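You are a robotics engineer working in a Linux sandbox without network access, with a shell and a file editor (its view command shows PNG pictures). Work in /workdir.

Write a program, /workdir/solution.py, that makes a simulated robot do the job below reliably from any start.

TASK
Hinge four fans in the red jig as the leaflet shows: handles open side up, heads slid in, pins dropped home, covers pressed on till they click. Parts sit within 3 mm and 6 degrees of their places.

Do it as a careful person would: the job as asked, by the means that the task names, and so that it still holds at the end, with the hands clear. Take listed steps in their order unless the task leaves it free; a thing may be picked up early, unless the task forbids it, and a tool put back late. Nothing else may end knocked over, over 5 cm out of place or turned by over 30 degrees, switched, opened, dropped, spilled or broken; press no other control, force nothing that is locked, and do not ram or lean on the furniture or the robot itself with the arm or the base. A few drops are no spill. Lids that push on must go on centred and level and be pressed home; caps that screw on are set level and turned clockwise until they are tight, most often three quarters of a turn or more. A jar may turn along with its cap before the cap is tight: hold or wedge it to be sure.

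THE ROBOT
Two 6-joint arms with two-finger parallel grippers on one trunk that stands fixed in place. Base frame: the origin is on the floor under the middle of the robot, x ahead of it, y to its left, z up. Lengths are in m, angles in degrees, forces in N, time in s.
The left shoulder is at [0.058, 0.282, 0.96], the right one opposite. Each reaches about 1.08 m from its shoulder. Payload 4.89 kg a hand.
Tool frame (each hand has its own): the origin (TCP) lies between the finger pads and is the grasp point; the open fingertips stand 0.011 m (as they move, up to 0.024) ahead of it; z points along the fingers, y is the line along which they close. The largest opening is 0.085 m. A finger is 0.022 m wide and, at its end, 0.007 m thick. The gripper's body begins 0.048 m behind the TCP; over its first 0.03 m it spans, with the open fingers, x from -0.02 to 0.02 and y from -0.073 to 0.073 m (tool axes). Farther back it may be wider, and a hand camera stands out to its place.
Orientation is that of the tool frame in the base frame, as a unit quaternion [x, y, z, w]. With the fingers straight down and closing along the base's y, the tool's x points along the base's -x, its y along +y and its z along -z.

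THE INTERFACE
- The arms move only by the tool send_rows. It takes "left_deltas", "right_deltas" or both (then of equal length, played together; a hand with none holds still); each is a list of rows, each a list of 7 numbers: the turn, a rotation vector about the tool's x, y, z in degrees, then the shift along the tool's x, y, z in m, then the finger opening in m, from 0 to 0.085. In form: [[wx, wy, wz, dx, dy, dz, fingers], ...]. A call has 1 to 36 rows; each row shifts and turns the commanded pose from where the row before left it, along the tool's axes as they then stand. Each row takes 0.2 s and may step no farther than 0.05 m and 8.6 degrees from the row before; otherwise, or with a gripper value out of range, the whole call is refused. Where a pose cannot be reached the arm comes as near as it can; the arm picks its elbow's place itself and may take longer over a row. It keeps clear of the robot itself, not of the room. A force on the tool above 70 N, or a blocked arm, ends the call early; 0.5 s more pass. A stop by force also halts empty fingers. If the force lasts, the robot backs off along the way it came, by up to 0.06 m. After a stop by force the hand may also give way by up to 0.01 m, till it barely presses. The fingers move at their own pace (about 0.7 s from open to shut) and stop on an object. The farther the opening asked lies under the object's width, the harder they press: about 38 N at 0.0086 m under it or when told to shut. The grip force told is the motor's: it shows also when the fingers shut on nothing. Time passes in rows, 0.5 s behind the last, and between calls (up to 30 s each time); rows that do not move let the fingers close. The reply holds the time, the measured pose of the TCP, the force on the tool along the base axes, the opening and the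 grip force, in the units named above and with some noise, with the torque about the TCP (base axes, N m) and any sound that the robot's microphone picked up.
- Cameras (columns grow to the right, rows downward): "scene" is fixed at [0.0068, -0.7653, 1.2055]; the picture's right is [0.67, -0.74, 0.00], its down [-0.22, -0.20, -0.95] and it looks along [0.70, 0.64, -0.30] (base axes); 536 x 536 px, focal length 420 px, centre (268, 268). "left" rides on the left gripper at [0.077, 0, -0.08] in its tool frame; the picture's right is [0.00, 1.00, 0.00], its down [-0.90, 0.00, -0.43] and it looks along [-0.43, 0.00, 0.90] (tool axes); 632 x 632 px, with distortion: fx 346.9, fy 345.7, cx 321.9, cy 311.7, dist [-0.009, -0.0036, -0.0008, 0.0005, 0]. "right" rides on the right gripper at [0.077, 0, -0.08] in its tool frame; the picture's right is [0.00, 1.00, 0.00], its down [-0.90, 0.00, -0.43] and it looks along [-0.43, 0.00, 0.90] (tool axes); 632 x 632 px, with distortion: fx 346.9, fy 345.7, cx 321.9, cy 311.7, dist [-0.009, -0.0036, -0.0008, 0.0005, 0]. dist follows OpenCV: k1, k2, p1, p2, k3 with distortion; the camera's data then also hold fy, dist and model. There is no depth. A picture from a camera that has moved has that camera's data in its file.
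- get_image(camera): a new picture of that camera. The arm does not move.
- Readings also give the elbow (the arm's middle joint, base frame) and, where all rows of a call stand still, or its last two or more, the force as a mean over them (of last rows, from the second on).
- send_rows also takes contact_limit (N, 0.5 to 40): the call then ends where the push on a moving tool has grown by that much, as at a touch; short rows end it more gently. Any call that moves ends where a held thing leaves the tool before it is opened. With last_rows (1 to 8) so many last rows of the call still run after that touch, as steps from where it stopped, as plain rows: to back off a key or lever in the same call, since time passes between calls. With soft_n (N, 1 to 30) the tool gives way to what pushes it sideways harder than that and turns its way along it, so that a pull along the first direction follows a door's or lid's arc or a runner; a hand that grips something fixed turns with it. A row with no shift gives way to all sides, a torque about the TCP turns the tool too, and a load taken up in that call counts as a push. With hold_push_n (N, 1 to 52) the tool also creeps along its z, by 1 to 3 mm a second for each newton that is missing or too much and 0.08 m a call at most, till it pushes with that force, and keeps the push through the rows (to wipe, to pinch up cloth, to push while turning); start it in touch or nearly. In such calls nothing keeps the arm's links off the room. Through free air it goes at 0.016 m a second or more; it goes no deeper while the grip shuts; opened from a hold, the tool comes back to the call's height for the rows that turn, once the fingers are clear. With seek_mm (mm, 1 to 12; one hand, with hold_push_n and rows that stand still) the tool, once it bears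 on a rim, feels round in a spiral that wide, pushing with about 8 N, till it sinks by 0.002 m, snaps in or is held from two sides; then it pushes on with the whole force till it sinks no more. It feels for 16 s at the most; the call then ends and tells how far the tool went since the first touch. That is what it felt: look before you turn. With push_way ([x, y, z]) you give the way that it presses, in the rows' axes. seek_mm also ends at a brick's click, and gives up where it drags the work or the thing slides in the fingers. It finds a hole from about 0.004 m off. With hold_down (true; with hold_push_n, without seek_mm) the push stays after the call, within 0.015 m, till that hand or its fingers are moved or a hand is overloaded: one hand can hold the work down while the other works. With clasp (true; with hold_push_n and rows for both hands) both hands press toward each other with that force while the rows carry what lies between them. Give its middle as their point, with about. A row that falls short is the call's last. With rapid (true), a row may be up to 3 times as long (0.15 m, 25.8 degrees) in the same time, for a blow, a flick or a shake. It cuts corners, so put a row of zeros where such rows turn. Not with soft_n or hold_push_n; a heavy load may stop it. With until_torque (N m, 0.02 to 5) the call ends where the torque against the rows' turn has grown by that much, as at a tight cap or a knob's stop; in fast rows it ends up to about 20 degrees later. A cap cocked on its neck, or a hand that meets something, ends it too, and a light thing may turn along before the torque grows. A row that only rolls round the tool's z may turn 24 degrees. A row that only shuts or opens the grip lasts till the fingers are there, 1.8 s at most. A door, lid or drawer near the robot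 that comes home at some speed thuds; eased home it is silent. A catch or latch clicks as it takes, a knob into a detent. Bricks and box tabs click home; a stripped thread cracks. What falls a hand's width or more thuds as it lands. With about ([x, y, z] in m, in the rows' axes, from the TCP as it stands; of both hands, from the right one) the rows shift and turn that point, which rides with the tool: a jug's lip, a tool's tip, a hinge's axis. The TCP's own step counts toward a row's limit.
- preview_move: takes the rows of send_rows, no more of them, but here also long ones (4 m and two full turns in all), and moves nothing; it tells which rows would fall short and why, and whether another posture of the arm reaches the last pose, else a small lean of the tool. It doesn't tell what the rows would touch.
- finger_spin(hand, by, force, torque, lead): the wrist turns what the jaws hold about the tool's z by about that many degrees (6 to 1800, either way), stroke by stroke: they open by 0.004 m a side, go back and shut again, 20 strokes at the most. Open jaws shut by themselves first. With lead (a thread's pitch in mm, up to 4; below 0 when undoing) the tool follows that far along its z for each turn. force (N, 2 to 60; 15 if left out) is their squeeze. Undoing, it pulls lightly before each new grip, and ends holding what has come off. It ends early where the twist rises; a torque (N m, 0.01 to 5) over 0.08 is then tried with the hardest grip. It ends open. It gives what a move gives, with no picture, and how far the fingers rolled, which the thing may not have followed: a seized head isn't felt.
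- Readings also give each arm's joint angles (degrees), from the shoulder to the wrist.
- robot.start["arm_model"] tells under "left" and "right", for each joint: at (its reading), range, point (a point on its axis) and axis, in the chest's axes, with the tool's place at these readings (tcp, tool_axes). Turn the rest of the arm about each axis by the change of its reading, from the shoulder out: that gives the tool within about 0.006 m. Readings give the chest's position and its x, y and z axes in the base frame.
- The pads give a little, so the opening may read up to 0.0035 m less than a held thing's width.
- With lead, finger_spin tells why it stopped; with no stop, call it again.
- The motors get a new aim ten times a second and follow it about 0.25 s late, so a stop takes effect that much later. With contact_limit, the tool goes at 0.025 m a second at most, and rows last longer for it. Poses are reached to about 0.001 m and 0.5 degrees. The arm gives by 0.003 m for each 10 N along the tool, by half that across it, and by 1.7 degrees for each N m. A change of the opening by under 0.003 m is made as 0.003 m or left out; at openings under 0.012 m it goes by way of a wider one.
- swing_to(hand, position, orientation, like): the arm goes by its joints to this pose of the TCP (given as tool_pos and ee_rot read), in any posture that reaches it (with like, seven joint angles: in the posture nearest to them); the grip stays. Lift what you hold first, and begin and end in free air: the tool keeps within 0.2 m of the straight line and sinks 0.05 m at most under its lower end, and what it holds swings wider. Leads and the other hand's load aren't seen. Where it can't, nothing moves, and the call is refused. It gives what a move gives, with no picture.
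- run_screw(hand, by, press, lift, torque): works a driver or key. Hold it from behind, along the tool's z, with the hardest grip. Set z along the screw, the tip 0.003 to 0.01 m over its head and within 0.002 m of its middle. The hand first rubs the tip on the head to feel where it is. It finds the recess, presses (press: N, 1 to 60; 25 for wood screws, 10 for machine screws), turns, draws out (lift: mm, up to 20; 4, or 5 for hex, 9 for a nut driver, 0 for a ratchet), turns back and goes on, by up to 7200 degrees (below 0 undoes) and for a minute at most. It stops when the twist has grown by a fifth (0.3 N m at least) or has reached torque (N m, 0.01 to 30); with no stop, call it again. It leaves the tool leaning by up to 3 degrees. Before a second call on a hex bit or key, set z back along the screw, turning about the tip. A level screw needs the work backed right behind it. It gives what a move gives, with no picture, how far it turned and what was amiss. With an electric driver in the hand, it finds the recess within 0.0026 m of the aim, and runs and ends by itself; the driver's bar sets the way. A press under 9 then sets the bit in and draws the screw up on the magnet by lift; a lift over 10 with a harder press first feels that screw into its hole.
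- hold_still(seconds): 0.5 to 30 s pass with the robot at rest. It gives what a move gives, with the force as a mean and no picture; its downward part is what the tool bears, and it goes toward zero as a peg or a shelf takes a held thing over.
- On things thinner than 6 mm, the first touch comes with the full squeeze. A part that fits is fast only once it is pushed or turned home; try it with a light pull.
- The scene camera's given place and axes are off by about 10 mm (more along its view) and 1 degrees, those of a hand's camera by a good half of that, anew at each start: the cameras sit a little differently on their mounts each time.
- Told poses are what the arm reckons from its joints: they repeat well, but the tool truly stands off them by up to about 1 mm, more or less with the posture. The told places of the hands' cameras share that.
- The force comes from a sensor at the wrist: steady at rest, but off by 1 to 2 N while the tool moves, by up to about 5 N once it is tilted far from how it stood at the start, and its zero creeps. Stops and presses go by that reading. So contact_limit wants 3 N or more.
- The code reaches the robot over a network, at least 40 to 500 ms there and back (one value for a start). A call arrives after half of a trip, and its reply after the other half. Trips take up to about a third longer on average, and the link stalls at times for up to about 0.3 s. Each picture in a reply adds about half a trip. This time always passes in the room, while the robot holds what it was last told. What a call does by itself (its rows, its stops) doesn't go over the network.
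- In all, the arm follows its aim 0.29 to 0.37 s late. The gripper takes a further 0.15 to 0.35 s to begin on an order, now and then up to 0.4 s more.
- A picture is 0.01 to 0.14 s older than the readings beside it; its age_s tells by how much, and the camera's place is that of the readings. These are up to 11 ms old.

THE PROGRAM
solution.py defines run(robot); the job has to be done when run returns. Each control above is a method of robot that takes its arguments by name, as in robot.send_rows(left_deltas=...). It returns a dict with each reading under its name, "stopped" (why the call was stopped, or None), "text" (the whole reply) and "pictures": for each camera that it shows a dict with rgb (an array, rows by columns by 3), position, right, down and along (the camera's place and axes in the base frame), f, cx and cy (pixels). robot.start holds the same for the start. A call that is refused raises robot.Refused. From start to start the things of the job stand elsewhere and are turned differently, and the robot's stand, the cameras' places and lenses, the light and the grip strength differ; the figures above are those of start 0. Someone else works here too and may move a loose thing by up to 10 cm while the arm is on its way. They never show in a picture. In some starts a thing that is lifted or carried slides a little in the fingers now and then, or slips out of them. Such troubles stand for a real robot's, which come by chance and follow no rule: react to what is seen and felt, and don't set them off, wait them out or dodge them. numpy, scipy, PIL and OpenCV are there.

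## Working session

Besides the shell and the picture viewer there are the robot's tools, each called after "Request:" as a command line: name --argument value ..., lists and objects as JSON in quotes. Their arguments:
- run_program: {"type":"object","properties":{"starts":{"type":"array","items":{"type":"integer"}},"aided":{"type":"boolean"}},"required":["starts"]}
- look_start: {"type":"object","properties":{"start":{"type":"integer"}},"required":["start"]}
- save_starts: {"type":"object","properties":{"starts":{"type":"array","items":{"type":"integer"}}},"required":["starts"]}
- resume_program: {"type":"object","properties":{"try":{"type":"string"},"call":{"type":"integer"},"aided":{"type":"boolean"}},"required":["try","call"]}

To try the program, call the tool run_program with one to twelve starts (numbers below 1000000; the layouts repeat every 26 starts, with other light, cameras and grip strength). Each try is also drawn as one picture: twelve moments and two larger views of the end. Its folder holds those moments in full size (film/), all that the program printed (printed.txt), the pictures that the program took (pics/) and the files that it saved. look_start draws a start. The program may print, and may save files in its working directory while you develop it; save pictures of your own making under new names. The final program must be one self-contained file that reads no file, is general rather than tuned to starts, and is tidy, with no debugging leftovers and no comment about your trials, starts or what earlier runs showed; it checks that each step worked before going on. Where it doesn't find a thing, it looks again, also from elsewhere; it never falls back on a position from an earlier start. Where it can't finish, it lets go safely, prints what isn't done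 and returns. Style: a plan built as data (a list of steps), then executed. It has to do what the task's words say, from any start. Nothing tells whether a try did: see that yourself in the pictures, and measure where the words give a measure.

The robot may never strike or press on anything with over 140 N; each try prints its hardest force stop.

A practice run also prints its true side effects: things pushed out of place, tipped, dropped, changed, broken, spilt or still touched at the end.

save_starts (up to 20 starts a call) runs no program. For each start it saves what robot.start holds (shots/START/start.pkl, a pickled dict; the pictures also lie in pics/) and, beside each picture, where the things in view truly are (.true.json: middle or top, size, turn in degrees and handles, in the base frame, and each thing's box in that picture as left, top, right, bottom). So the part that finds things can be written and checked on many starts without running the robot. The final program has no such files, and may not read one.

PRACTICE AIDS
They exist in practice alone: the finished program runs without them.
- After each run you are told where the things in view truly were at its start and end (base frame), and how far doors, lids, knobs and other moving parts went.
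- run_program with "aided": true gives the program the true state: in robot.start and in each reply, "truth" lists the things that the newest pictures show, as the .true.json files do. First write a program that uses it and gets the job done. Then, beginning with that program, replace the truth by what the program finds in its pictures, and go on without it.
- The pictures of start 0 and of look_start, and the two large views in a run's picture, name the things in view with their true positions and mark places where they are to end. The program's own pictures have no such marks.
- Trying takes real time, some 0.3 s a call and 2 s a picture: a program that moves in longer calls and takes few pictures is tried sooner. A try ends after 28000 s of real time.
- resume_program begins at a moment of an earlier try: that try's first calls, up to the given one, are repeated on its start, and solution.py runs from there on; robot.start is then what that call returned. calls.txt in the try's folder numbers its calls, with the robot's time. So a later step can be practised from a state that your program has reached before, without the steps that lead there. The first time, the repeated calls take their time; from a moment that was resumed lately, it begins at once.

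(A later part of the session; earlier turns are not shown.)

```bash
cd /workdir; mkdir -p dev; cat > dev/mosaic.py <<'E'
import pickle, numpy as np, cv2, json, sys
for cam in ['right','left','scene']:
  for part,(a,b) in enumerate([(0,13),(13,26)]):
    ims=[]
    for s in range(a,b):
        d=pickle.load(open(f'shots/{s}/start.pkl','rb'))
        im=d['pictures'][cam]['rgb'][:,:,::-1].copy()
        if cam!='scene': im=im[220:620]
        else: im=im[100:480]
        im=cv2.resize(im,(474,300),interpolation=cv2.INTER_AREA)
        cv2.putText(im,str(s),(5,25),0,0.8,(0,255,255),2)
        ims.append(im)
    while len(ims)%4: ims.append(np.zeros_like(ims[0]))
    cv2.imwrite(f'dev/m_{cam}{part}.png',np.vstack([np.hstack(ims[i:i+4]) for i in range(0,len(ims),4)]))
E
python3 dev/mosaic.py
cat > dev/tab.py <<'E'
import json,glob,pickle
for s in range(26):
    th={}
    for f in glob.glob(f'shots/{s}/pics/*.true.json'):
        for t in json.load(open(f))['things']:
            th[(t['name'],tuple(t['centre']))]=t
    d=pickle.load(open(f'shots/{s}/start.pkl','rb'))
    print('==',s,d['left_tool_pos'],d['right_tool_pos'],d['arm_model']['left']['point'][0], d['pictures']['left']['rgb'].shape, d['pictures']['left']['f'])
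    for n in ['open fan handle','loose fan head','hinge pin','grey handle cover']:
        print('  ',n[-6:],[(*t['centre'],t['yaw']) for k,t in sorted(th.items()) if k[0]==n], {tuple(t['size']) for k,t in th.items() if k[0]==n})
    o={k[0] for k in th}-{'open fan handle','loose fan head','hinge pin','grey handle cover'}
    if o: print(o)
E
python3 dev/tab.py
```

```text
== 0 [0.5437, 0.2807, 1.0804] [0.5463, -0.1264, 1.0917] [0.06, 0.42, 0.0] (632, 632, 3) 346.9
   handle [(0.908, 0.061, 0.779, 168.0), (0.914, 0.118, 0.779, 0.0), (0.918, 0.305, 0.779, 175.0), (1.023, 0.201, 0.779, 62.0)] {(0.113, 0.021, 0.039)}
   n head [(0.778, -0.502, 0.792, -2.0), (0.781, -0.412, 0.792, -2.0), (0.902, -0.508, 0.792, -2.0), (0.906, -0.418, 0.792, -2.0)] {(0.078, 0.055, 0.056)}
   ge pin [(0.685, -0.184, 0.78, -80.0), (0.691, -0.224, 0.78, -80.0), (0.698, -0.263, 0.78, -80.0), (0.705, -0.303, 0.78, -80.0)] {(0.007, 0.007, 0.032)}
    cover [(0.735, 0.229, 0.774, 1.0), (0.736, 0.178, 0.774, 2.0), (0.738, 0.127, 0.774, 2.0), (0.739, 0.076, 0.774, 2.0)] {(0.113, 0.021, 0.006)}
== 1 [0.53, 0.3354, 1.0627] [0.5909, -0.2218, 1.1065] [0.06, 0.42, 0.0] (632, 632, 3) 346.9
   handle [(0.877, 0.112, 0.779, 29.0), (0.911, 0.05, 0.779, 0.0), (0.926, 0.266, 0.779, -121.0), (1.063, 0.175, 0.779, -111.0)] {(0.113, 0.021, 0.039)}
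   n head [(0.819, -0.448, 0.792, 12.0), (0.838, -0.536, 0.792, 12.0), (0.941, -0.422, 0.792, 12.0), (0.96, -0.51, 0.792, 12.0)] {(0.078, 0.055, 0.056)}
   ge pin [(0.668, -0.296, 0.78, -100.0), (0.675, -0.257, 0.78, -100.0), (0.682, -0.217, 0.78, -100.0), (0.689, -0.178, 0.78, -100.0)] {(0.007, 0.007, 0.032)}
    cover [(0.731, 0.171, 0.774, 1.0), (0.731, 0.222, 0.774, 0.0), (0.732, 0.12, 0.774, 1.0), (0.733, 0.069, 0.774, 1.0)] {(0.113, 0.021, 0.006)}
== 2 [0.5683, 0.3294, 1.0809] [0.591, -0.1779, 1.0097] [0.06, 0.42, 0.0] (632, 632, 3) 346.9
   handle [(0.817, 0.009, 0.779, -179.0), (0.834, 0.192, 0.779, 82.0), (0.907, 0.085, 0.779, 22.0), (1.037, 0.175, 0.779, -83.0)] {(0.113, 0.021, 0.039)}
   n head [(0.797, -0.489, 0.792, 4.0), (0.804, -0.579, 0.792, 4.0), (0.922, -0.48, 0.792, 4.0), (0.929, -0.569, 0.792, 4.0)] {(0.078, 0.055, 0.056)}
   ge pin [(0.707, -0.307, 0.78, -91.0), (0.708, -0.267, 0.78, -91.0), (0.709, -0.227, 0.78, -91.0), (0.71, -0.187, 0.78, -91.0)] {(0.007, 0.007, 0.032)}
    cover [(0.732, 0.208, 0.774, 4.0), (0.737, 0.157, 0.774, 5.0), (0.741, 0.106, 0.774, 5.0), (0.746, 0.056, 0.774, 5.0)] {(0.113, 0.021, 0.006)}
== 3 [0.5412, 0.2585, 1.0132] [0.5033, -0.2464, 1.112] [0.06, 0.42, 0.0] (632, 632, 3) 346.9
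   handle [(0.882, 0.026, 0.779, 106.0), (0.915, 0.116, 0.779, 6.0), (0.935, 0.196, 0.779, -148.0), (1.021, 0.049, 0.779, 15.0)] {(0.113, 0.021, 0.039)}
   n head [(0.758, -0.553, 0.792, 3.0), (0.762, -0.643, 0.792, 3.0), (0.882, -0.548, 0.792, 3.0), (0.886, -0.638, 0.792, 3.0)] {(0.078, 0.055, 0.056)}
   ge pin [(0.676, -0.283, 0.78, -85.0), (0.679, -0.323, 0.78, -85.0), (0.682, -0.363, 0.78, -85.0), (0.685, -0.403, 0.78, -85.0)] {(0.007, 0.007, 0.032)}
    cover [(0.729, 0.102, 0.774, 6.0), (0.735, 0.051, 0.774, 7.0), (0.741, 0.001, 0.774, 7.0), (0.747, -0.05, 0.774, 7.0)] {(0.113, 0.021, 0.006)}
== 4 [0.5319, 0.3233, 1.0788] [0.5331, -0.1721, 1.0875] [0.06, 0.42, 0.0] (632, 632, 3) 346.9
   handle [(0.889, 0.163, 0.779, -1.0), (0.894, 0.12, 0.779, 4.0), (0.907, 0.204, 0.779, 4.0), (0.953, 0.317, 0.779, 124.0)] {(0.113, 0.021, 0.039)}
   n head [(0.76, -0.451, 0.792, -10.0), (0.776, -0.362, 0.792, -10.0), (0.883, -0.473, 0.792, -10.0), (0.899, -0.385, 0.792, -10.0)] {(0.078, 0.055, 0.056)}
   ge pin [(0.678, -0.276, 0.78, -98.0), (0.683, -0.236, 0.78, -98.0), (0.688, -0.196, 0.78, -98.0), (0.693, -0.157, 0.78, -98.0)] {(0.007, 0.007, 0.032)}
    cover [(0.711, 0.276, 0.774, 10.0), (0.721, 0.226, 0.774, 11.0), (0.73, 0.176, 0.774, 11.0), (0.74, 0.126, 0.774, 11.0)] {(0.113, 0.021, 0.006)}
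== 5 [0.6343, 0.4403, 1.0116] [0.5478, -0.1174, 1.087] [0.06, 0.42, 0.0] (632, 632, 3) 346.9
   handle [(0.879, 0.249, 0.779, -33.0), (0.889, 0.073, 0.779, 7.0), (0.889, 0.134, 0.779, -3.0), (1.032, 0.227, 0.779, 112.0)] {(0.113, 0.021, 0.039)}
   n head [(0.726, -0.44, 0.792, 6.0), (0.735, -0.53, 0.792, 6.0), (0.85, -0.427, 0.792, 6.0), (0.86, -0.516, 0.792, 6.0)] {(0.078, 0.055, 0.056)}
   ge pin [(0.665, -0.122, 0.78, -87.0), (0.667, -0.162, 0.78, -87.0), (0.669, -0.202, 0.78, -87.0), (0.671, -0.242, 0.78, -87.0)] {(0.007, 0.007, 0.032)}
    cover [(0.748, 0.256, 0.774, 1.0), (0.75, 0.205, 0.774, 3.0), (0.752, 0.154, 0.774, 3.0), (0.754, 0.103, 0.774, 2.0)] {(0.113, 0.021, 0.006)}
== 6 [0.5619, 0.2727, 1.0273] [0.6016, -0.2406, 1.037] [0.06, 0.42, 0.0] (632, 632, 3) 346.9
   handle [(0.673, 0.191, 0.779, -154.0), (0.842, -0.011, 0.779, -144.0), (0.863, 0.208, 0.779, 70.0), (0.869, 0.078, 0.779, 16.0)] {(0.113, 0.021, 0.039)}
   n head [(0.792, -0.524, 0.792, 1.0), (0.793, -0.614, 0.792, 1.0), (0.917, -0.522, 0.792, 1.0), (0.918, -0.612, 0.792, 1.0)] {(0.078, 0.055, 0.056)}
   ge pin [(0.643, -0.315, 0.78, -94.0), (0.646, -0.275, 0.78, -94.0), (0.649, -0.235, 0.78, -94.0), (0.652, -0.195, 0.78, -94.0)] {(0.007, 0.007, 0.032)}
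    cover [(0.667, 0.108, 0.774, 8.0), (0.675, 0.058, 0.774, 9.0), (0.683, 0.007, 0.774, 9.0), (0.691, -0.043, 0.774, 9.0)] {(0.113, 0.021, 0.006)}
== 7 [0.6413, 0.3693, 1.0642] [0.5367, -0.162, 1.0135] [0.06, 0.42, 0.0] (632, 632, 3) 346.9
   handle [(0.81, 0.286, 0.779, -94.0), (0.831, 0.053, 0.779, -17.0), (0.897, 0.184, 0.779, 4.0), (0.903, 0.117, 0.779, -1.0)] {(0.113, 0.021, 0.039)}
   n head [(0.746, -0.516, 0.792, -6.0), (0.756, -0.426, 0.792, -6.0), (0.87, -0.529, 0.792, -6.0), (0.88, -0.44, 0.792, -6.0)] {(0.078, 0.055, 0.056)}
   ge pin [(0.642, -0.263, 0.78, -96.0), (0.647, -0.223, 0.78, -96.0), (0.651, -0.184, 0.78, -96.0), (0.656, -0.144, 0.78, -96.0)] {(0.007, 0.007, 0.032)}
    cover [(0.686, 0.11, 0.774, -2.0), (0.687, 0.161, 0.774, -2.0), (0.689, 0.212, 0.774, -2.0), (0.691, 0.263, 0.774, -3.0)] {(0.113, 0.021, 0.006)}
== 8 [0.5803, 0.3533, 1.0639] [0.6569, -0.1616, 1.0409] [0.06, 0.42, 0.0] (632, 632, 3) 346.9
   handle [(0.811, 0.121, 0.779, -16.0), (0.841, 0.201, 0.779, 11.0), (0.862, 0.277, 0.779, -25.0), (0.976, 0.23, 0.779, 57.0)] {(0.113, 0.021, 0.039)}
   n head [(0.712, -0.399, 0.792, 1.0), (0.713, -0.489, 0.792, 1.0), (0.837, -0.397, 0.792, 1.0), (0.838, -0.487, 0.792, 1.0)] {(0.078, 0.055, 0.056)}
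   ge pin [(0.635, -0.214, 0.78, -98.0), (0.641, -0.174, 0.78, -98.0), (0.646, -0.134, 0.78, -98.0), (0.652, -0.095, 0.78, -98.0)] {(0.007, 0.007, 0.032)}
    cover [(0.664, 0.263, 0.774, 1.0), (0.667, 0.212, 0.774, 3.0), (0.669, 0.161, 0.774, 3.0), (0.671, 0.11, 0.774, 2.0)] {(0.113, 0.021, 0.006)}
== 9 [0.524, 0.2, 1.0834] [0.5971, -0.1995, 1.0229] [0.06, 0.42, 0.0] (632, 632, 3) 346.9
   handle [(0.86, 0.011, 0.779, 5.0), (0.888, -0.051, 0.779, 4.0), (0.893, 0.078, 0.779, -170.0), (0.947, 0.19, 0.779, -58.0)] {(0.113, 0.021, 0.039)}
   n head [(0.744, -0.607, 0.792, -3.0), (0.749, -0.517, 0.792, -3.0), (0.869, -0.614, 0.792, -3.0), (0.874, -0.524, 0.792, -3.0)] {(0.078, 0.055, 0.056)}
   ge pin [(0.69, -0.226, 0.78, -90.0), (0.691, -0.346, 0.78, -90.0), (0.691, -0.306, 0.78, -90.0), (0.691, -0.266, 0.78, -90.0)] {(0.007, 0.007, 0.032)}
    cover [(0.711, -0.024, 0.774, -4.0), (0.715, 0.027, 0.774, -4.0), (0.718, 0.078, 0.774, -4.0), (0.722, 0.129, 0.774, -5.0)] {(0.113, 0.021, 0.006)}
== 10 [0.5444, 0.2875, 1.0943] [0.5443, -0.1345, 1.047] [0.06, 0.42, 0.0] (632, 632, 3) 346.9
   handle [(0.873, 0.058, 0.779, -10.0), (0.877, 0.271, 0.779, 152.0), (0.919, 0.107, 0.779, 2.0), (1.0, 0.179, 0.779, 35.0)] {(0.113, 0.021, 0.039)}
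   n head [(0.811, -0.439, 0.792, 7.0), (0.822, -0.529, 0.792, 7.0), (0.935, -0.424, 0.792, 7.0), (0.946, -0.514, 0.792, 7.0)] {(0.078, 0.055, 0.056)}
   ge pin [(0.683, -0.139, 0.78, -82.0), (0.688, -0.178, 0.78, -82.0), (0.693, -0.218, 0.78, -82.0), (0.699, -0.258, 0.78, -82.0)] {(0.007, 0.007, 0.032)}
    cover [(0.727, 0.212, 0.774, 0.0), (0.728, 0.161, 0.774, 2.0), (0.729, 0.11, 0.774, 2.0), (0.73, 0.059, 0.774, 1.0)] {(0.113, 0.021, 0.006)}
== 11 [0.6349, 0.3815, 1.0471] [0.6194, -0.158, 1.0721] [0.06, 0.42, 0.0] (632, 632, 3) 346.9
   handle [(0.859, 0.315, 0.779, 126.0), (0.906, 0.105, 0.779, 1.0), (0.967, 0.192, 0.779, 19.0), (1.025, 0.329, 0.779, -141.0)] {(0.113, 0.021, 0.039)}
   n head [(0.718, -0.452, 0.792, -12.0), (0.737, -0.364, 0.792, -12.0), (0.84, -0.478, 0.792, -12.0), (0.859, -0.39, 0.792, -12.0)] {(0.078, 0.055, 0.056)}
   ge pin [(0.703, -0.188, 0.78, -91.0), (0.704, -0.148, 0.78, -91.0), (0.704, -0.108, 0.78, -91.0), (0.705, -0.068, 0.78, -91.0)] {(0.007, 0.007, 0.032)}
    cover [(0.73, 0.255, 0.774, 1.0), (0.732, 0.204, 0.774, 3.0), (0.734, 0.153, 0.774, 3.0), (0.736, 0.102, 0.774, 2.0)] {(0.113, 0.021, 0.006)}
== 12 [0.5977, 0.3551, 1.1075] [0.5543, -0.0799, 1.0937] [0.06, 0.42, 0.0] (632, 632, 3) 346.9
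   handle [(0.652, 0.302, 0.779, -127.0), (0.788, 0.093, 0.779, 2.0), (0.858, 0.276, 0.779, -4.0), (0.909, 0.194, 0.779, -39.0)] {(0.113, 0.021, 0.039)}
   n head [(0.614, -0.511, 0.792, 0.0), (0.614, -0.421, 0.792, 0.0), (0.739, -0.511, 0.792, 0.0), (0.739, -0.421, 0.792, 0.0)] {(0.078, 0.055, 0.056)}
   ge pin [(0.568, -0.258, 0.78, -101.0), (0.575, -0.218, 0.78, -101.0), (0.582, -0.179, 0.78, -101.0), (0.59, -0.14, 0.78, -101.0)] {(0.007, 0.007, 0.032)}
    cover [(0.635, 0.059, 0.774, 0.0), (0.635, 0.11, 0.774, 0.0), (0.635, 0.161, 0.774, 0.0), (0.635, 0.212, 0.774, -1.0)] {(0.113, 0.021, 0.006)}
== 13 [0.5253, 0.426, 1.0567] [0.5536, -0.0867, 1.0229] [0.06, 0.42, 0.0] (632, 632, 3) 346.9
   handle [(0.872, 0.35, 0.779, 167.0), (0.883, 0.221, 0.779, -22.0), (0.906, 0.106, 0.779, -3.0), (1.021, 0.233, 0.779, -66.0)] {(0.113, 0.021, 0.039)}
   n head [(0.822, -0.401, 0.792, 7.0), (0.833, -0.49, 0.792, 7.0), (0.946, -0.385, 0.792, 7.0), (0.957, -0.474, 0.792, 7.0)] {(0.078, 0.055, 0.056)}
   ge pin [(0.683, -0.069, 0.78, -88.0), (0.685, -0.109, 0.78, -88.0), (0.686, -0.149, 0.78, -88.0), (0.688, -0.189, 0.78, -88.0)] {(0.007, 0.007, 0.032)}
    cover [(0.735, 0.254, 0.774, 4.0), (0.74, 0.204, 0.774, 6.0), (0.745, 0.153, 0.774, 6.0), (0.749, 0.102, 0.774, 5.0)] {(0.113, 0.021, 0.006)}
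== 14 [0.624, 0.4286, 1.0984] [0.5523, -0.0953, 1.073] [0.06, 0.42, 0.0] (632, 632, 3) 346.9
   handle [(0.754, 0.353, 0.779, -29.0), (0.898, 0.117, 0.779, -1.0), (0.963, 0.192, 0.779, 179.0), (1.052, 0.299, 0.779, -122.0)] {(0.113, 0.021, 0.039)}
   n head [(0.797, -0.464, 0.792, -5.0), (0.804, -0.374, 0.792, -5.0), (0.921, -0.475, 0.792, -5.0), (0.929, -0.385, 0.792, -5.0)] {(0.078, 0.055, 0.056)}
   ge pin [(0.683, -0.188, 0.78, -91.0), (0.684, -0.148, 0.78, -91.0), (0.684, -0.108, 0.78, -91.0), (0.685, -0.068, 0.78, -91.0)] {(0.007, 0.007, 0.032)}
    cover [(0.752, 0.273, 0.774, 0.0), (0.753, 0.222, 0.774, 1.0), (0.754, 0.171, 0.774, 2.0), (0.755, 0.12, 0.774, 1.0)] {(0.113, 0.021, 0.006)}
== 15 [0.6936, 0.3971, 1.0388] [0.6881, -0.296, 1.0533] [0.06, 0.42, 0.0] (632, 632, 3) 346.9
   handle [(0.789, 0.201, 0.779, 94.0), (0.817, 0.002, 0.779, 171.0), (0.828, 0.084, 0.779, -4.0), (0.935, 0.092, 0.779, -77.0)] {(0.113, 0.021, 0.039)}
   n head [(0.768, -0.639, 0.792, -3.0), (0.772, -0.549, 0.792, -3.0), (0.893, -0.645, 0.792, -3.0), (0.897, -0.555, 0.792, -3.0)] {(0.078, 0.055, 0.056)}
   ge pin [(0.652, -0.401, 0.78, -93.0), (0.653, -0.361, 0.78, -93.0), (0.655, -0.321, 0.78, -93.0), (0.657, -0.281, 0.78, -93.0)] {(0.007, 0.007, 0.032)}
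    cover [(0.674, -0.036, 0.774, -10.0), (0.682, 0.014, 0.774, -9.0), (0.69, 0.064, 0.774, -9.0), (0.699, 0.114, 0.774, -10.0)] {(0.113, 0.021, 0.006)}
== 16 [0.5012, 0.2509, 1.0227] [0.545, -0.1275, 1.1038] [0.06, 0.42, 0.0] (632, 632, 3) 346.9
   handle [(0.642, 0.253, 0.779, 152.0), (0.783, 0.087, 0.779, 7.0), (0.797, 0.015, 0.779, -2.0), (0.936, 0.137, 0.779, -58.0)] {(0.113, 0.021, 0.039)}
   n head [(0.628, -0.488, 0.792, 4.0), (0.635, -0.578, 0.792, 4.0), (0.753, -0.478, 0.792, 4.0), (0.76, -0.568, 0.792, 4.0)] {(0.078, 0.055, 0.056)}
   ge pin [(0.573, -0.187, 0.78, -87.0), (0.575, -0.227, 0.78, -87.0), (0.577, -0.267, 0.78, -87.0), (0.58, -0.307, 0.78, -87.0)] {(0.007, 0.007, 0.032)}
    cover [(0.614, 0.172, 0.774, 5.0), (0.619, 0.122, 0.774, 6.0), (0.624, 0.071, 0.774, 6.0), (0.629, 0.02, 0.774, 6.0)] {(0.113, 0.021, 0.006)}
== 17 [0.5322, 0.4576, 1.0446] [0.5951, -0.0947, 1.0063] [0.06, 0.42, 0.0] (632, 632, 3) 346.9
   handle [(0.764, 0.34, 0.779, -166.0), (0.85, 0.105, 0.779, 169.0), (0.887, 0.19, 0.779, -27.0), (0.967, 0.349, 0.779, -17.0)] {(0.113, 0.021, 0.039)}
   n head [(0.765, -0.387, 0.792, 9.0), (0.779, -0.476, 0.792, 9.0), (0.889, -0.368, 0.792, 9.0), (0.903, -0.456, 0.792, 9.0)] {(0.078, 0.055, 0.056)}
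   ge pin [(0.638, -0.012, 0.78, -81.0), (0.644, -0.051, 0.78, -81.0), (0.65, -0.091, 0.78, -81.0), (0.656, -0.13, 0.78, -81.0)] {(0.007, 0.007, 0.032)}
    cover [(0.692, 0.111, 0.774, -4.0), (0.696, 0.161, 0.774, -4.0), (0.699, 0.212, 0.774, -4.0), (0.703, 0.263, 0.774, -5.0)] {(0.113, 0.021, 0.006)}
== 18 [0.5454, 0.2587, 1.0212] [0.5392, -0.1533, 1.0263] [0.06, 0.42, 0.0] (632, 632, 3) 346.9
   handle [(0.73, 0.151, 0.779, 59.0), (0.77, 0.043, 0.779, -180.0), (0.898, 0.171, 0.779, -3.0), (0.909, 0.252, 0.779, 152.0)] {(0.113, 0.021, 0.039)}
   n head [(0.613, -0.588, 0.792, -3.0), (0.617, -0.498, 0.792, -3.0), (0.738, -0.594, 0.792, -3.0), (0.742, -0.504, 0.792, -3.0)] {(0.078, 0.055, 0.056)}
   ge pin [(0.574, -0.182, 0.78, -80.0), (0.581, -0.221, 0.78, -80.0), (0.587, -0.261, 0.78, -80.0), (0.594, -0.3, 0.78, -80.0)] {(0.007, 0.007, 0.032)}
    cover [(0.616, 0.011, 0.774, -2.0), (0.617, 0.062, 0.774, -1.0), (0.618, 0.113, 0.774, -1.0), (0.62, 0.164, 0.774, -3.0)] {(0.113, 0.021, 0.006)}
== 19 [0.5865, 0.3322, 1.0485] [0.5411, -0.1469, 1.0433] [0.06, 0.42, 0.0] (632, 632, 3) 346.9
   handle [(0.851, 0.139, 0.779, 0.0), (0.878, 0.224, 0.779, -7.0), (0.991, 0.313, 0.779, -175.0), (0.993, 0.161, 0.779, -8.0)] {(0.113, 0.021, 0.039)}
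   n head [(0.801, -0.378, 0.792, 6.0), (0.81, -0.468, 0.792, 6.0), (0.925, -0.366, 0.792, 6.0), (0.934, -0.455, 0.792, 6.0)] {(0.078, 0.055, 0.056)}
   ge pin [(0.668, -0.16, 0.78, -99.0), (0.674, -0.121, 0.78, -99.0), (0.679, -0.081, 0.78, -99.0), (0.685, -0.042, 0.78, -99.0)] {(0.007, 0.007, 0.032)}
    cover [(0.711, 0.129, 0.774, -1.0), (0.712, 0.18, 0.774, -1.0), (0.714, 0.231, 0.774, -1.0), (0.715, 0.282, 0.774, -2.0)] {(0.113, 0.021, 0.006)}
== 20 [0.5732, 0.3312, 1.0201] [0.6598, -0.2497, 1.067] [0.06, 0.42, 0.0] (632, 632, 3) 346.9
   handle [(0.853, 0.18, 0.779, 82.0), (0.895, 0.041, 0.779, -5.0), (0.916, 0.236, 0.779, 90.0), (0.993, 0.128, 0.779, -21.0)] {(0.113, 0.021, 0.039)}
   n head [(0.708, -0.471, 0.792, 3.0), (0.712, -0.561, 0.792, 3.0), (0.832, -0.465, 0.792, 3.0), (0.837, -0.555, 0.792, 3.0)] {(0.078, 0.055, 0.056)}
   ge pin [(0.696, -0.243, 0.78, -90.0), (0.696, -0.203, 0.78, -90.0), (0.696, -0.163, 0.78, -90.0), (0.696, -0.123, 0.78, -90.0)] {(0.007, 0.007, 0.032)}
    cover [(0.744, 0.033, 0.774, -7.0), (0.75, 0.083, 0.774, -6.0), (0.757, 0.134, 0.774, -7.0), (0.763, 0.185, 0.774, -8.0)] {(0.113, 0.021, 0.006)}
== 21 [0.5725, 0.337, 1.0558] [0.5407, -0.1476, 1.0709] [0.06, 0.42, 0.0] (632, 632, 3) 346.9
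   handle [(0.799, 0.209, 0.779, 117.0), (0.861, 0.028, 0.779, -43.0), (0.905, 0.109, 0.779, 6.0), (0.956, 0.194, 0.779, -156.0)] {(0.113, 0.021, 0.039)}
   n head [(0.724, -0.58, 0.792, -6.0), (0.733, -0.49, 0.792, -6.0), (0.848, -0.593, 0.792, -6.0), (0.858, -0.503, 0.792, -6.0)] {(0.078, 0.055, 0.056)}
   ge pin [(0.629, -0.245, 0.78, -79.0), (0.636, -0.285, 0.78, -79.0), (0.644, -0.324, 0.78, -79.0), (0.652, -0.363, 0.78, -79.0)] {(0.007, 0.007, 0.032)}
    cover [(0.674, 0.185, 0.774, 5.0), (0.68, 0.134, 0.774, 7.0), (0.685, 0.084, 0.774, 7.0), (0.691, 0.033, 0.774, 6.0)] {(0.113, 0.021, 0.006)}
== 22 [0.629, 0.406, 1.0602] [0.5971, -0.1182, 1.0256] [0.06, 0.42, 0.0] (632, 632, 3) 346.9
   handle [(0.747, 0.362, 0.779, 103.0), (0.901, 0.175, 0.779, -4.0), (0.924, 0.106, 0.779, -6.0), (0.977, 0.277, 0.779, -92.0)] {(0.113, 0.021, 0.039)}
   n head [(0.776, -0.486, 0.792, 0.0), (0.776, -0.396, 0.792, 0.0), (0.901, -0.486, 0.792, 0.0), (0.901, -0.396, 0.792, 0.0)] {(0.078, 0.055, 0.056)}
   ge pin [(0.685, -0.123, 0.78, -91.0), (0.685, -0.083, 0.78, -91.0), (0.685, -0.043, 0.78, -91.0), (0.686, -0.003, 0.78, -91.0)] {(0.007, 0.007, 0.032)}
    cover [(0.735, 0.109, 0.774, 0.0), (0.735, 0.16, 0.774, 0.0), (0.735, 0.211, 0.774, 0.0), (0.735, 0.262, 0.774, -1.0)] {(0.113, 0.021, 0.006)}
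== 23 [0.5478, 0.3241, 1.0581] [0.5328, -0.1748, 1.0906] [0.06, 0.42, 0.0] (632, 632, 3) 346.9
   handle [(0.784, 0.196, 0.779, -102.0), (0.865, 0.013, 0.779, -21.0), (0.904, 0.113, 0.779, 4.0), (0.994, 0.243, 0.779, -73.0)] {(0.113, 0.021, 0.039)}
   n head [(0.688, -0.578, 0.792, -7.0), (0.699, -0.488, 0.792, -7.0), (0.812, -0.593, 0.792, -7.0), (0.823, -0.504, 0.792, -7.0)] {(0.078, 0.055, 0.056)}
   ge pin [(0.632, -0.072, 0.78, -80.0), (0.64, -0.111, 0.78, -80.0), (0.647, -0.151, 0.78, -80.0), (0.654, -0.19, 0.78, -80.0)] {(0.007, 0.007, 0.032)}
    cover [(0.669, 0.192, 0.774, 1.0), (0.67, 0.141, 0.774, 2.0), (0.672, 0.09, 0.774, 2.0), (0.673, 0.039, 0.774, 2.0)] {(0.113, 0.021, 0.006)}
== 24 [0.5035, 0.2469, 1.0691] [0.6442, -0.2701, 1.0539] [0.06, 0.42, 0.0] (632, 632, 3) 346.9
   handle [(0.826, 0.043, 0.779, -1.0), (0.847, -0.003, 0.779, 0.0), (0.917, 0.107, 0.779, 1.0), (0.949, 0.147, 0.779, -177.0)] {(0.113, 0.021, 0.039)}
   n head [(0.772, -0.489, 0.792, 4.0), (0.779, -0.579, 0.792, 4.0), (0.897, -0.48, 0.792, 4.0), (0.903, -0.57, 0.792, 4.0)] {(0.078, 0.055, 0.056)}
   ge pin [(0.649, -0.299, 0.78, -94.0), (0.652, -0.26, 0.78, -94.0), (0.654, -0.22, 0.78, -94.0), (0.657, -0.18, 0.78, -94.0)] {(0.007, 0.007, 0.032)}
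    cover [(0.671, 0.016, 0.774, -1.0), (0.672, 0.067, 0.774, -1.0), (0.673, 0.118, 0.774, -1.0), (0.674, 0.169, 0.774, -2.0)] {(0.113, 0.021, 0.006)}
== 25 [0.4835, 0.2834, 1.084] [0.5941, -0.0978, 1.0795] [0.06, 0.42, 0.0] (632, 632, 3) 346.9
   handle [(0.825, 0.336, 0.779, 56.0), (0.838, 0.21, 0.779, 2.0), (0.839, 0.164, 0.779, 2.0), (0.937, 0.298, 0.779, -68.0)] {(0.113, 0.021, 0.039)}
   n head [(0.695, -0.452, 0.792, -8.0), (0.707, -0.363, 0.792, -8.0), (0.818, -0.47, 0.792, -8.0), (0.831, -0.381, 0.792, -8.0)] {(0.078, 0.055, 0.056)}
   ge pin [(0.643, -0.075, 0.78, -88.0), (0.645, -0.115, 0.78, -88.0), (0.646, -0.155, 0.78, -88.0), (0.648, -0.195, 0.78, -88.0)] {(0.007, 0.007, 0.032)}
    cover [(0.684, 0.135, 0.774, -9.0), (0.692, 0.185, 0.774, -9.0), (0.7, 0.236, 0.774, -9.0), (0.708, 0.286, 0.774, -10.0)] {(0.113, 0.021, 0.006)}
```

View /workdir/dev/m_right0.png

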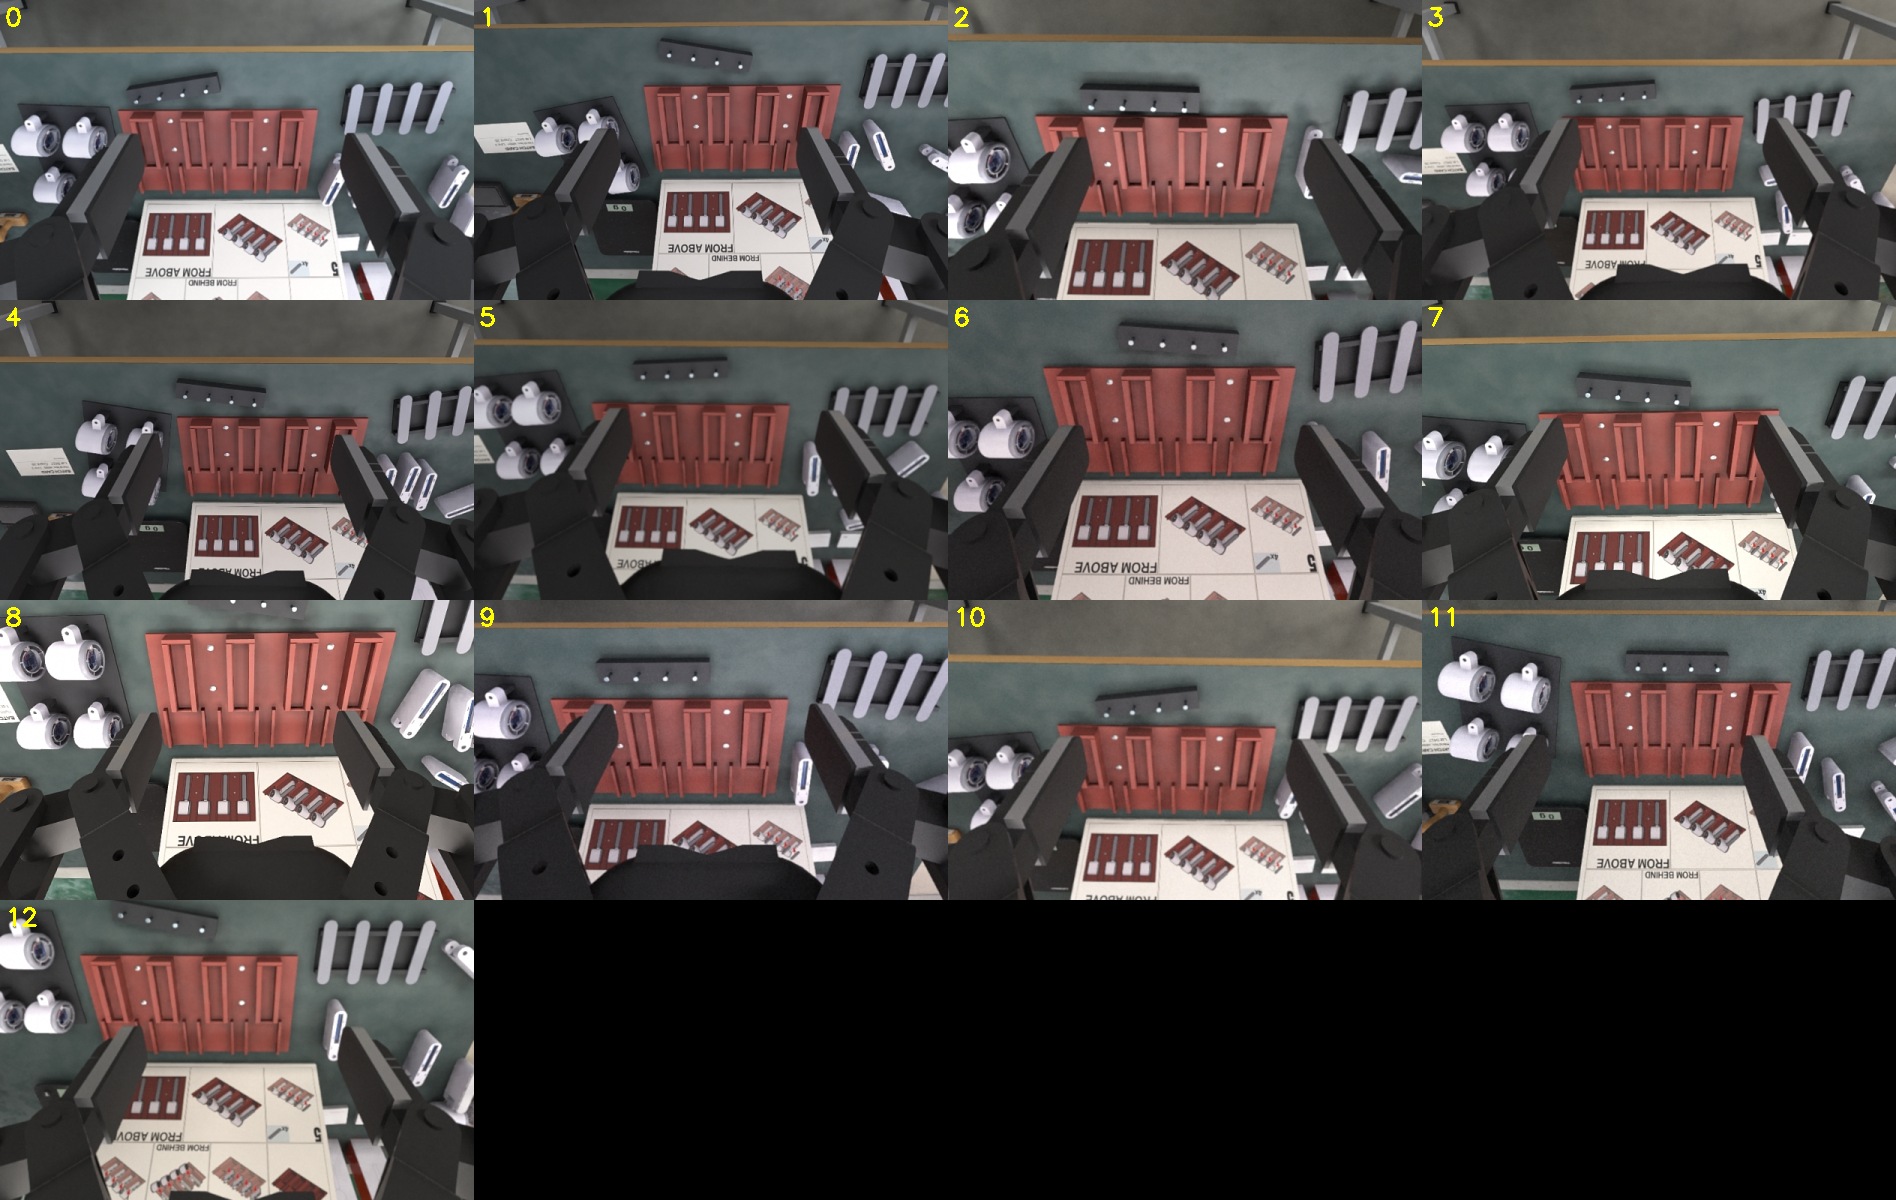

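View /workdir/dev/m_left0.png

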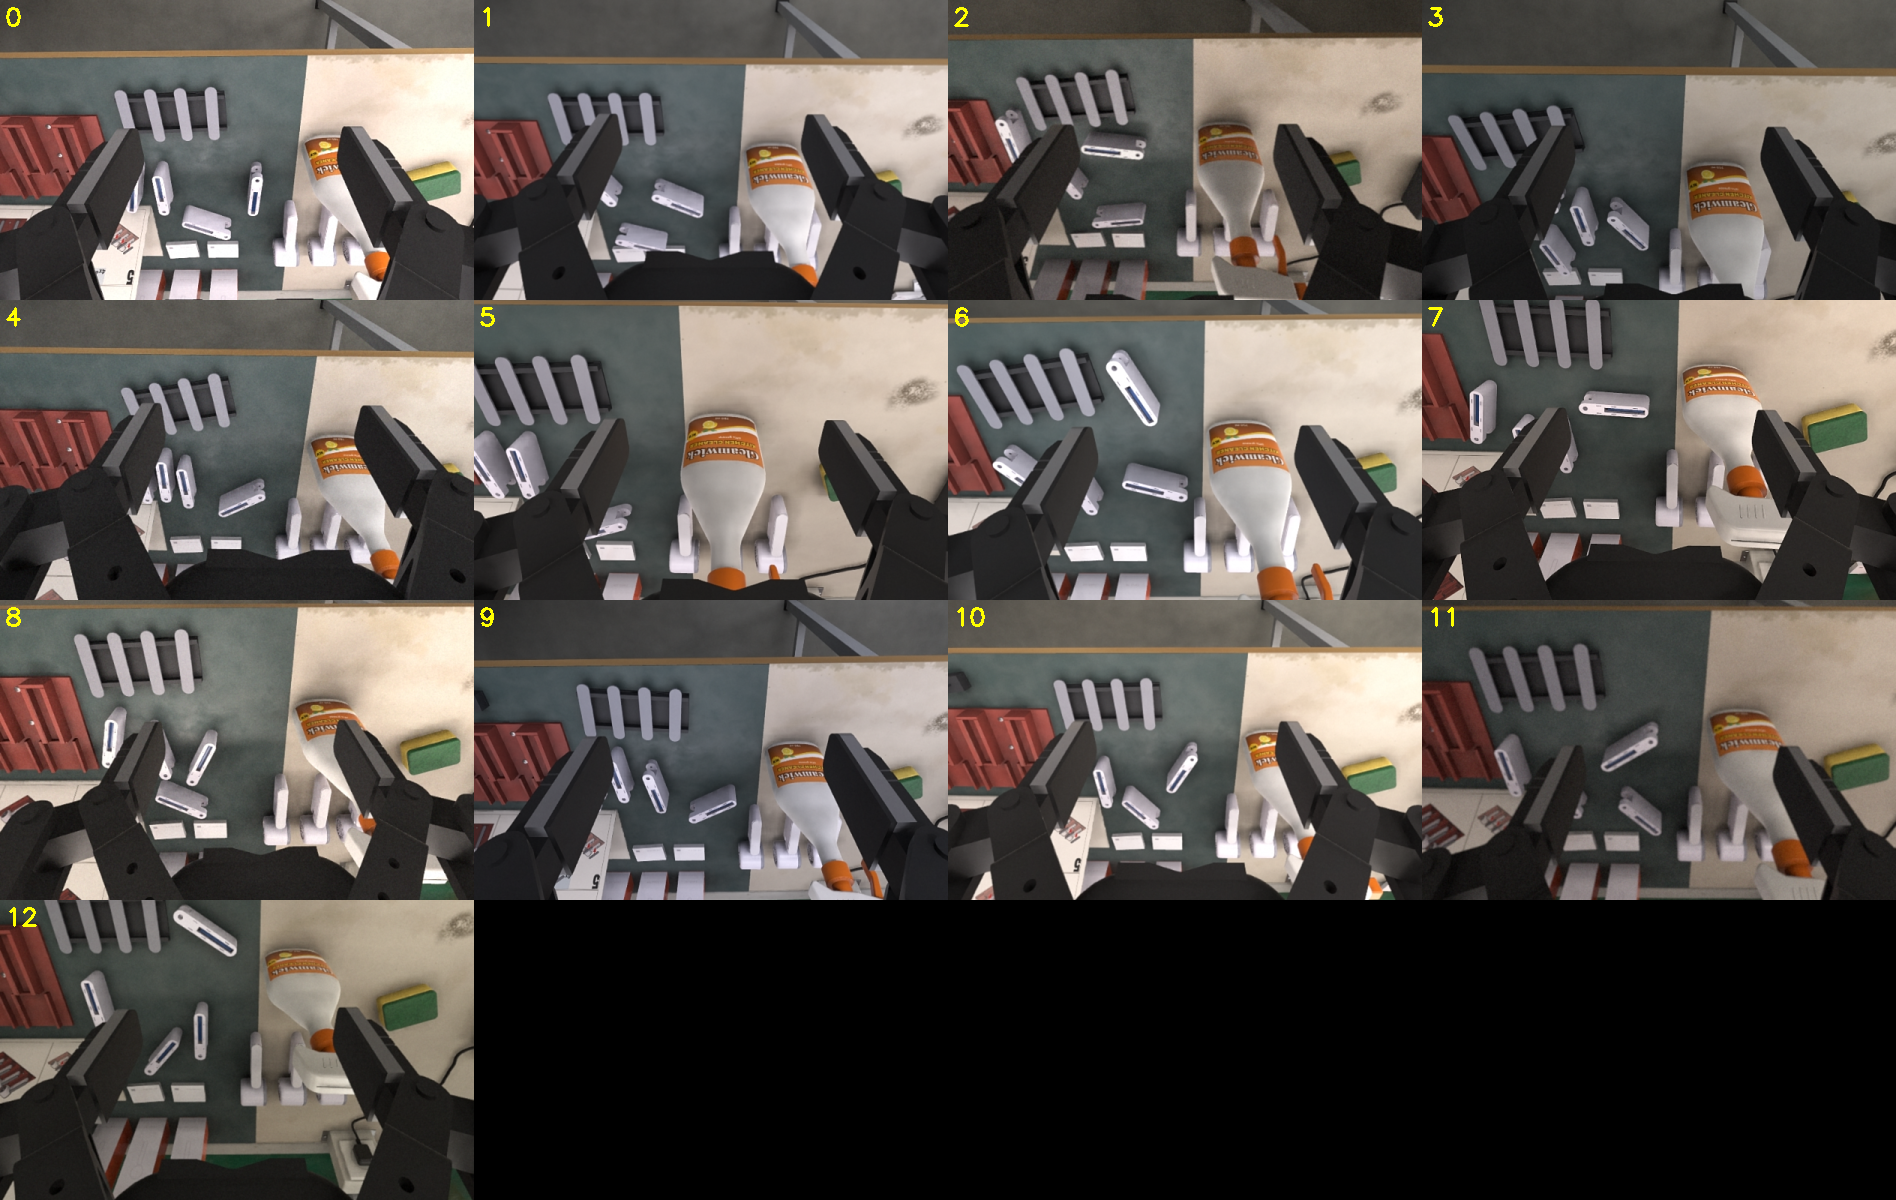

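```bash
cd /workdir; cat > dev/cams.py <<'E'
import pickle, numpy as np
from scipy.spatial.transform import Rotation as Ro
np.set_printoptions(precision=4,suppress=True,linewidth=200)
for s in range(26):
    d=pickle.load(open(f'shots/{s}/start.pkl','rb'))
    for h in ['left','right']:
        p=d['pictures'][h]; R=Ro.from_quat(d[h+'_ee_rot']).as_matrix()
        print(s,h[0],R.T@(p['position']-d[h+'_tool_pos']),R.T@p['along'],R.T@p['right'],p['f'],p['cx'],p['cy'],p['dist'][0], end=' ')
        if h=='right': print(d['pictures']['scene']['position'], d['chest position'])
        else: print()
E
python3 dev/cams.py | head -30
```

```text
0 l [ 0.077  -0.     -0.0796] [-0.4293 -0.0002  0.9032] [-0.001   1.     -0.0003] 346.9 321.9 311.7 -0.009 
0 r [ 0.0766  0.0003 -0.08  ] [-0.43   -0.0006  0.9029] [-0.0004  1.      0.0005] 346.9 321.9 311.7 -0.009 [ 0.0068 -0.7653  1.2055] [0.0001, 0.0001, 0.9601]
1 l [ 0.0771 -0.0001 -0.0791] [-0.4313  0.0002  0.9022] [ 0.0001  1.     -0.0002] 346.9 321.9 311.7 -0.009 
1 r [ 0.0768 -0.0003 -0.0793] [-0.4309  0.0003  0.9024] [0.0004 1.     0.    ] 346.9 321.9 311.7 -0.009 [-0.0555 -1.433   1.854 ] [-0.0002, 0.0, 0.9599]
2 l [ 0.0768 -0.0002 -0.0792] [-0.4324 -0.0012  0.9017] [0.0006 1.     0.0016] 346.9 321.9 311.7 -0.009 
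2 r [ 0.0765 -0.0002 -0.079 ] [-0.4315 -0.0007  0.9021] [0.0004 1.     0.001 ] 346.9 321.9 311.7 -0.009 [ 0.2324 -0.295   2.2333] [-0.0001, 0.0, 0.9601]
3 l [ 0.0771  0.0003 -0.0794] [-0.4293 -0.0001  0.9032] [-0.0009  1.     -0.0003] 346.9 321.9 311.7 -0.009 
3 r [ 0.0775  0.0001 -0.0795] [-0.4308 -0.0002  0.9024] [-0.0002  1.      0.0002] 346.9 321.9 311.7 -0.009 [-0.0698 -1.3375  2.1972] [-0.0, -0.0001, 0.9599]
4 l [ 0.0772 -0.0001 -0.0794] [-0.4296  0.0001  0.903 ] [-0.0015  1.     -0.0008] 346.9 321.9 311.7 -0.009 
4 r [ 0.0758 -0.0001 -0.0781] [-0.4301  0.0001  0.9027] [-0.0006  1.     -0.0004] 346.9 321.9 311.7 -0.009 [ 0.3262 -0.5459  1.9458] [0.0001, 0.0001, 0.9599]
5 l [ 0.0768  0.0001 -0.0791] [-0.4306 -0.0007  0.9025] [-0.0001  1.      0.0007] 346.9 321.9 311.7 -0.009 
5 r [ 0.0767  0.0004 -0.0795] [-0.4318 -0.0018  0.9019] [-0.0006  1.      0.0016] 346.9 321.9 311.7 -0.009 [ 0.3613 -0.6757  1.8554] [-0.0, 0.0001, 0.96]
6 l [ 0.0768 -0.0005 -0.0791] [-0.4304 -0.0008  0.9026] [0.0005 1.     0.0011] 346.9 321.9 311.7 -0.009 
6 r [ 0.0768 -0.0003 -0.0791] [-0.4299 -0.0008  0.9029] [-0.0001  1.      0.0008] 346.9 321.9 311.7 -0.009 [ 0.1847 -0.2213  2.2989] [0.0001, 0.0001, 0.9599]
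7 l [ 0.077   0.0002 -0.0793] [-0.4297 -0.0008  0.903 ] [-0.001   1.      0.0005] 346.9 321.9 311.7 -0.009 
7 r [ 0.0773 -0.0001 -0.0795] [-0.4303  0.0002  0.9027] [-0.0003  1.     -0.0003] 346.9 321.9 311.7 -0.009 [ 0.459  -0.8499  1.6206] [0.0002, -0.0, 0.96]
8 l [ 0.0759  0.     -0.077 ] [-0.4309 -0.0016  0.9024] [0.0001 1.     0.0018] 346.9 321.9 311.7 -0.009 
8 r [ 0.0773 -0.0002 -0.0796] [-0.43   -0.0012  0.9028] [0.     1.     0.0014] 346.9 321.9 311.7 -0.009 [ 0.2616 -0.4743  2.0417] [0.0, 0.0001, 0.96]
9 l [ 0.0773  0.0001 -0.0788] [-0.4288  0.0011  0.9034] [ 0.0004  1.     -0.0011] 346.9 321.9 311.7 -0.009 
9 r [ 0.0785  0.0002 -0.0786] [-0.4295  0.0014  0.903 ] [ 0.0005  1.     -0.0013] 346.9 321.9 311.7 -0.009 [ 0.1679 -0.2591  2.2561] [-0.0001, 0.0001, 0.96]
10 l [ 0.0769  0.     -0.0793] [-0.4291  0.0009  0.9033] [ 0.0013  1.     -0.0002] 346.9 321.9 311.7 -0.009 
10 r [ 0.0774  0.0006 -0.0793] [-0.4308 -0.0009  0.9025] [0.001  1.     0.0015] 346.9 321.9 311.7 -0.009 [ 0.1326 -1.3051  2.2066] [-0.0, -0.0001, 0.9599]
11 l [ 0.0768 -0.0002 -0.0792] [-0.4296 -0.0005  0.903 ] [-0.0019  1.     -0.0004] 346.9 321.9 311.7 -0.009 
11 r [ 0.0768 -0.0003 -0.0796] [-0.4297 -0.0017  0.903 ] [-0.0028  1.      0.0006] 346.9 321.9 311.7 -0.009 [ 0.0371 -0.7188  1.383 ] [0.0001, 0.0001, 0.9601]
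12 l [ 0.0773  0.0001 -0.0785] [-0.4319  0.0006  0.9018] [ 0.0011  1.     -0.0001] 346.9 321.9 311.7 -0.009 
12 r [ 0.0775  0.0001 -0.0793] [-0.4319  0.0016  0.9019] [ 0.0009  1.     -0.0014] 346.9 321.9 311.7 -0.009 [-0.1946 -1.1624  2.2392] [0.0001, 0.0, 0.9598]
13 l [ 0.0772  0.     -0.0794] [-0.4292  0.0001  0.9032] [0.0008 1.     0.0002] 346.9 321.9 311.7 -0.009 
13 r [ 0.0768 -0.0008 -0.0793] [-0.4302  0.0001  0.9028] [0.0015 1.     0.0005] 346.9 321.9 311.7 -0.009 [ 0.1312 -0.8065  2.124 ] [-0.0002, -0.0003, 0.9599]
14 l [ 0.0769  0.0001 -0.0793] [-0.4297  0.0005  0.903 ] [ 0.0002  1.     -0.0004] 346.9 321.9 311.7 -0.009 
14 r [ 0.077  -0.0003 -0.0792] [-0.4302 -0.      0.9028] [-0.0004  1.     -0.0002] 346.9 321.9 311.7 -0.009 [ 0.3743 -0.3878  2.1309] [-0.0, -0.0, 0.9599]
```

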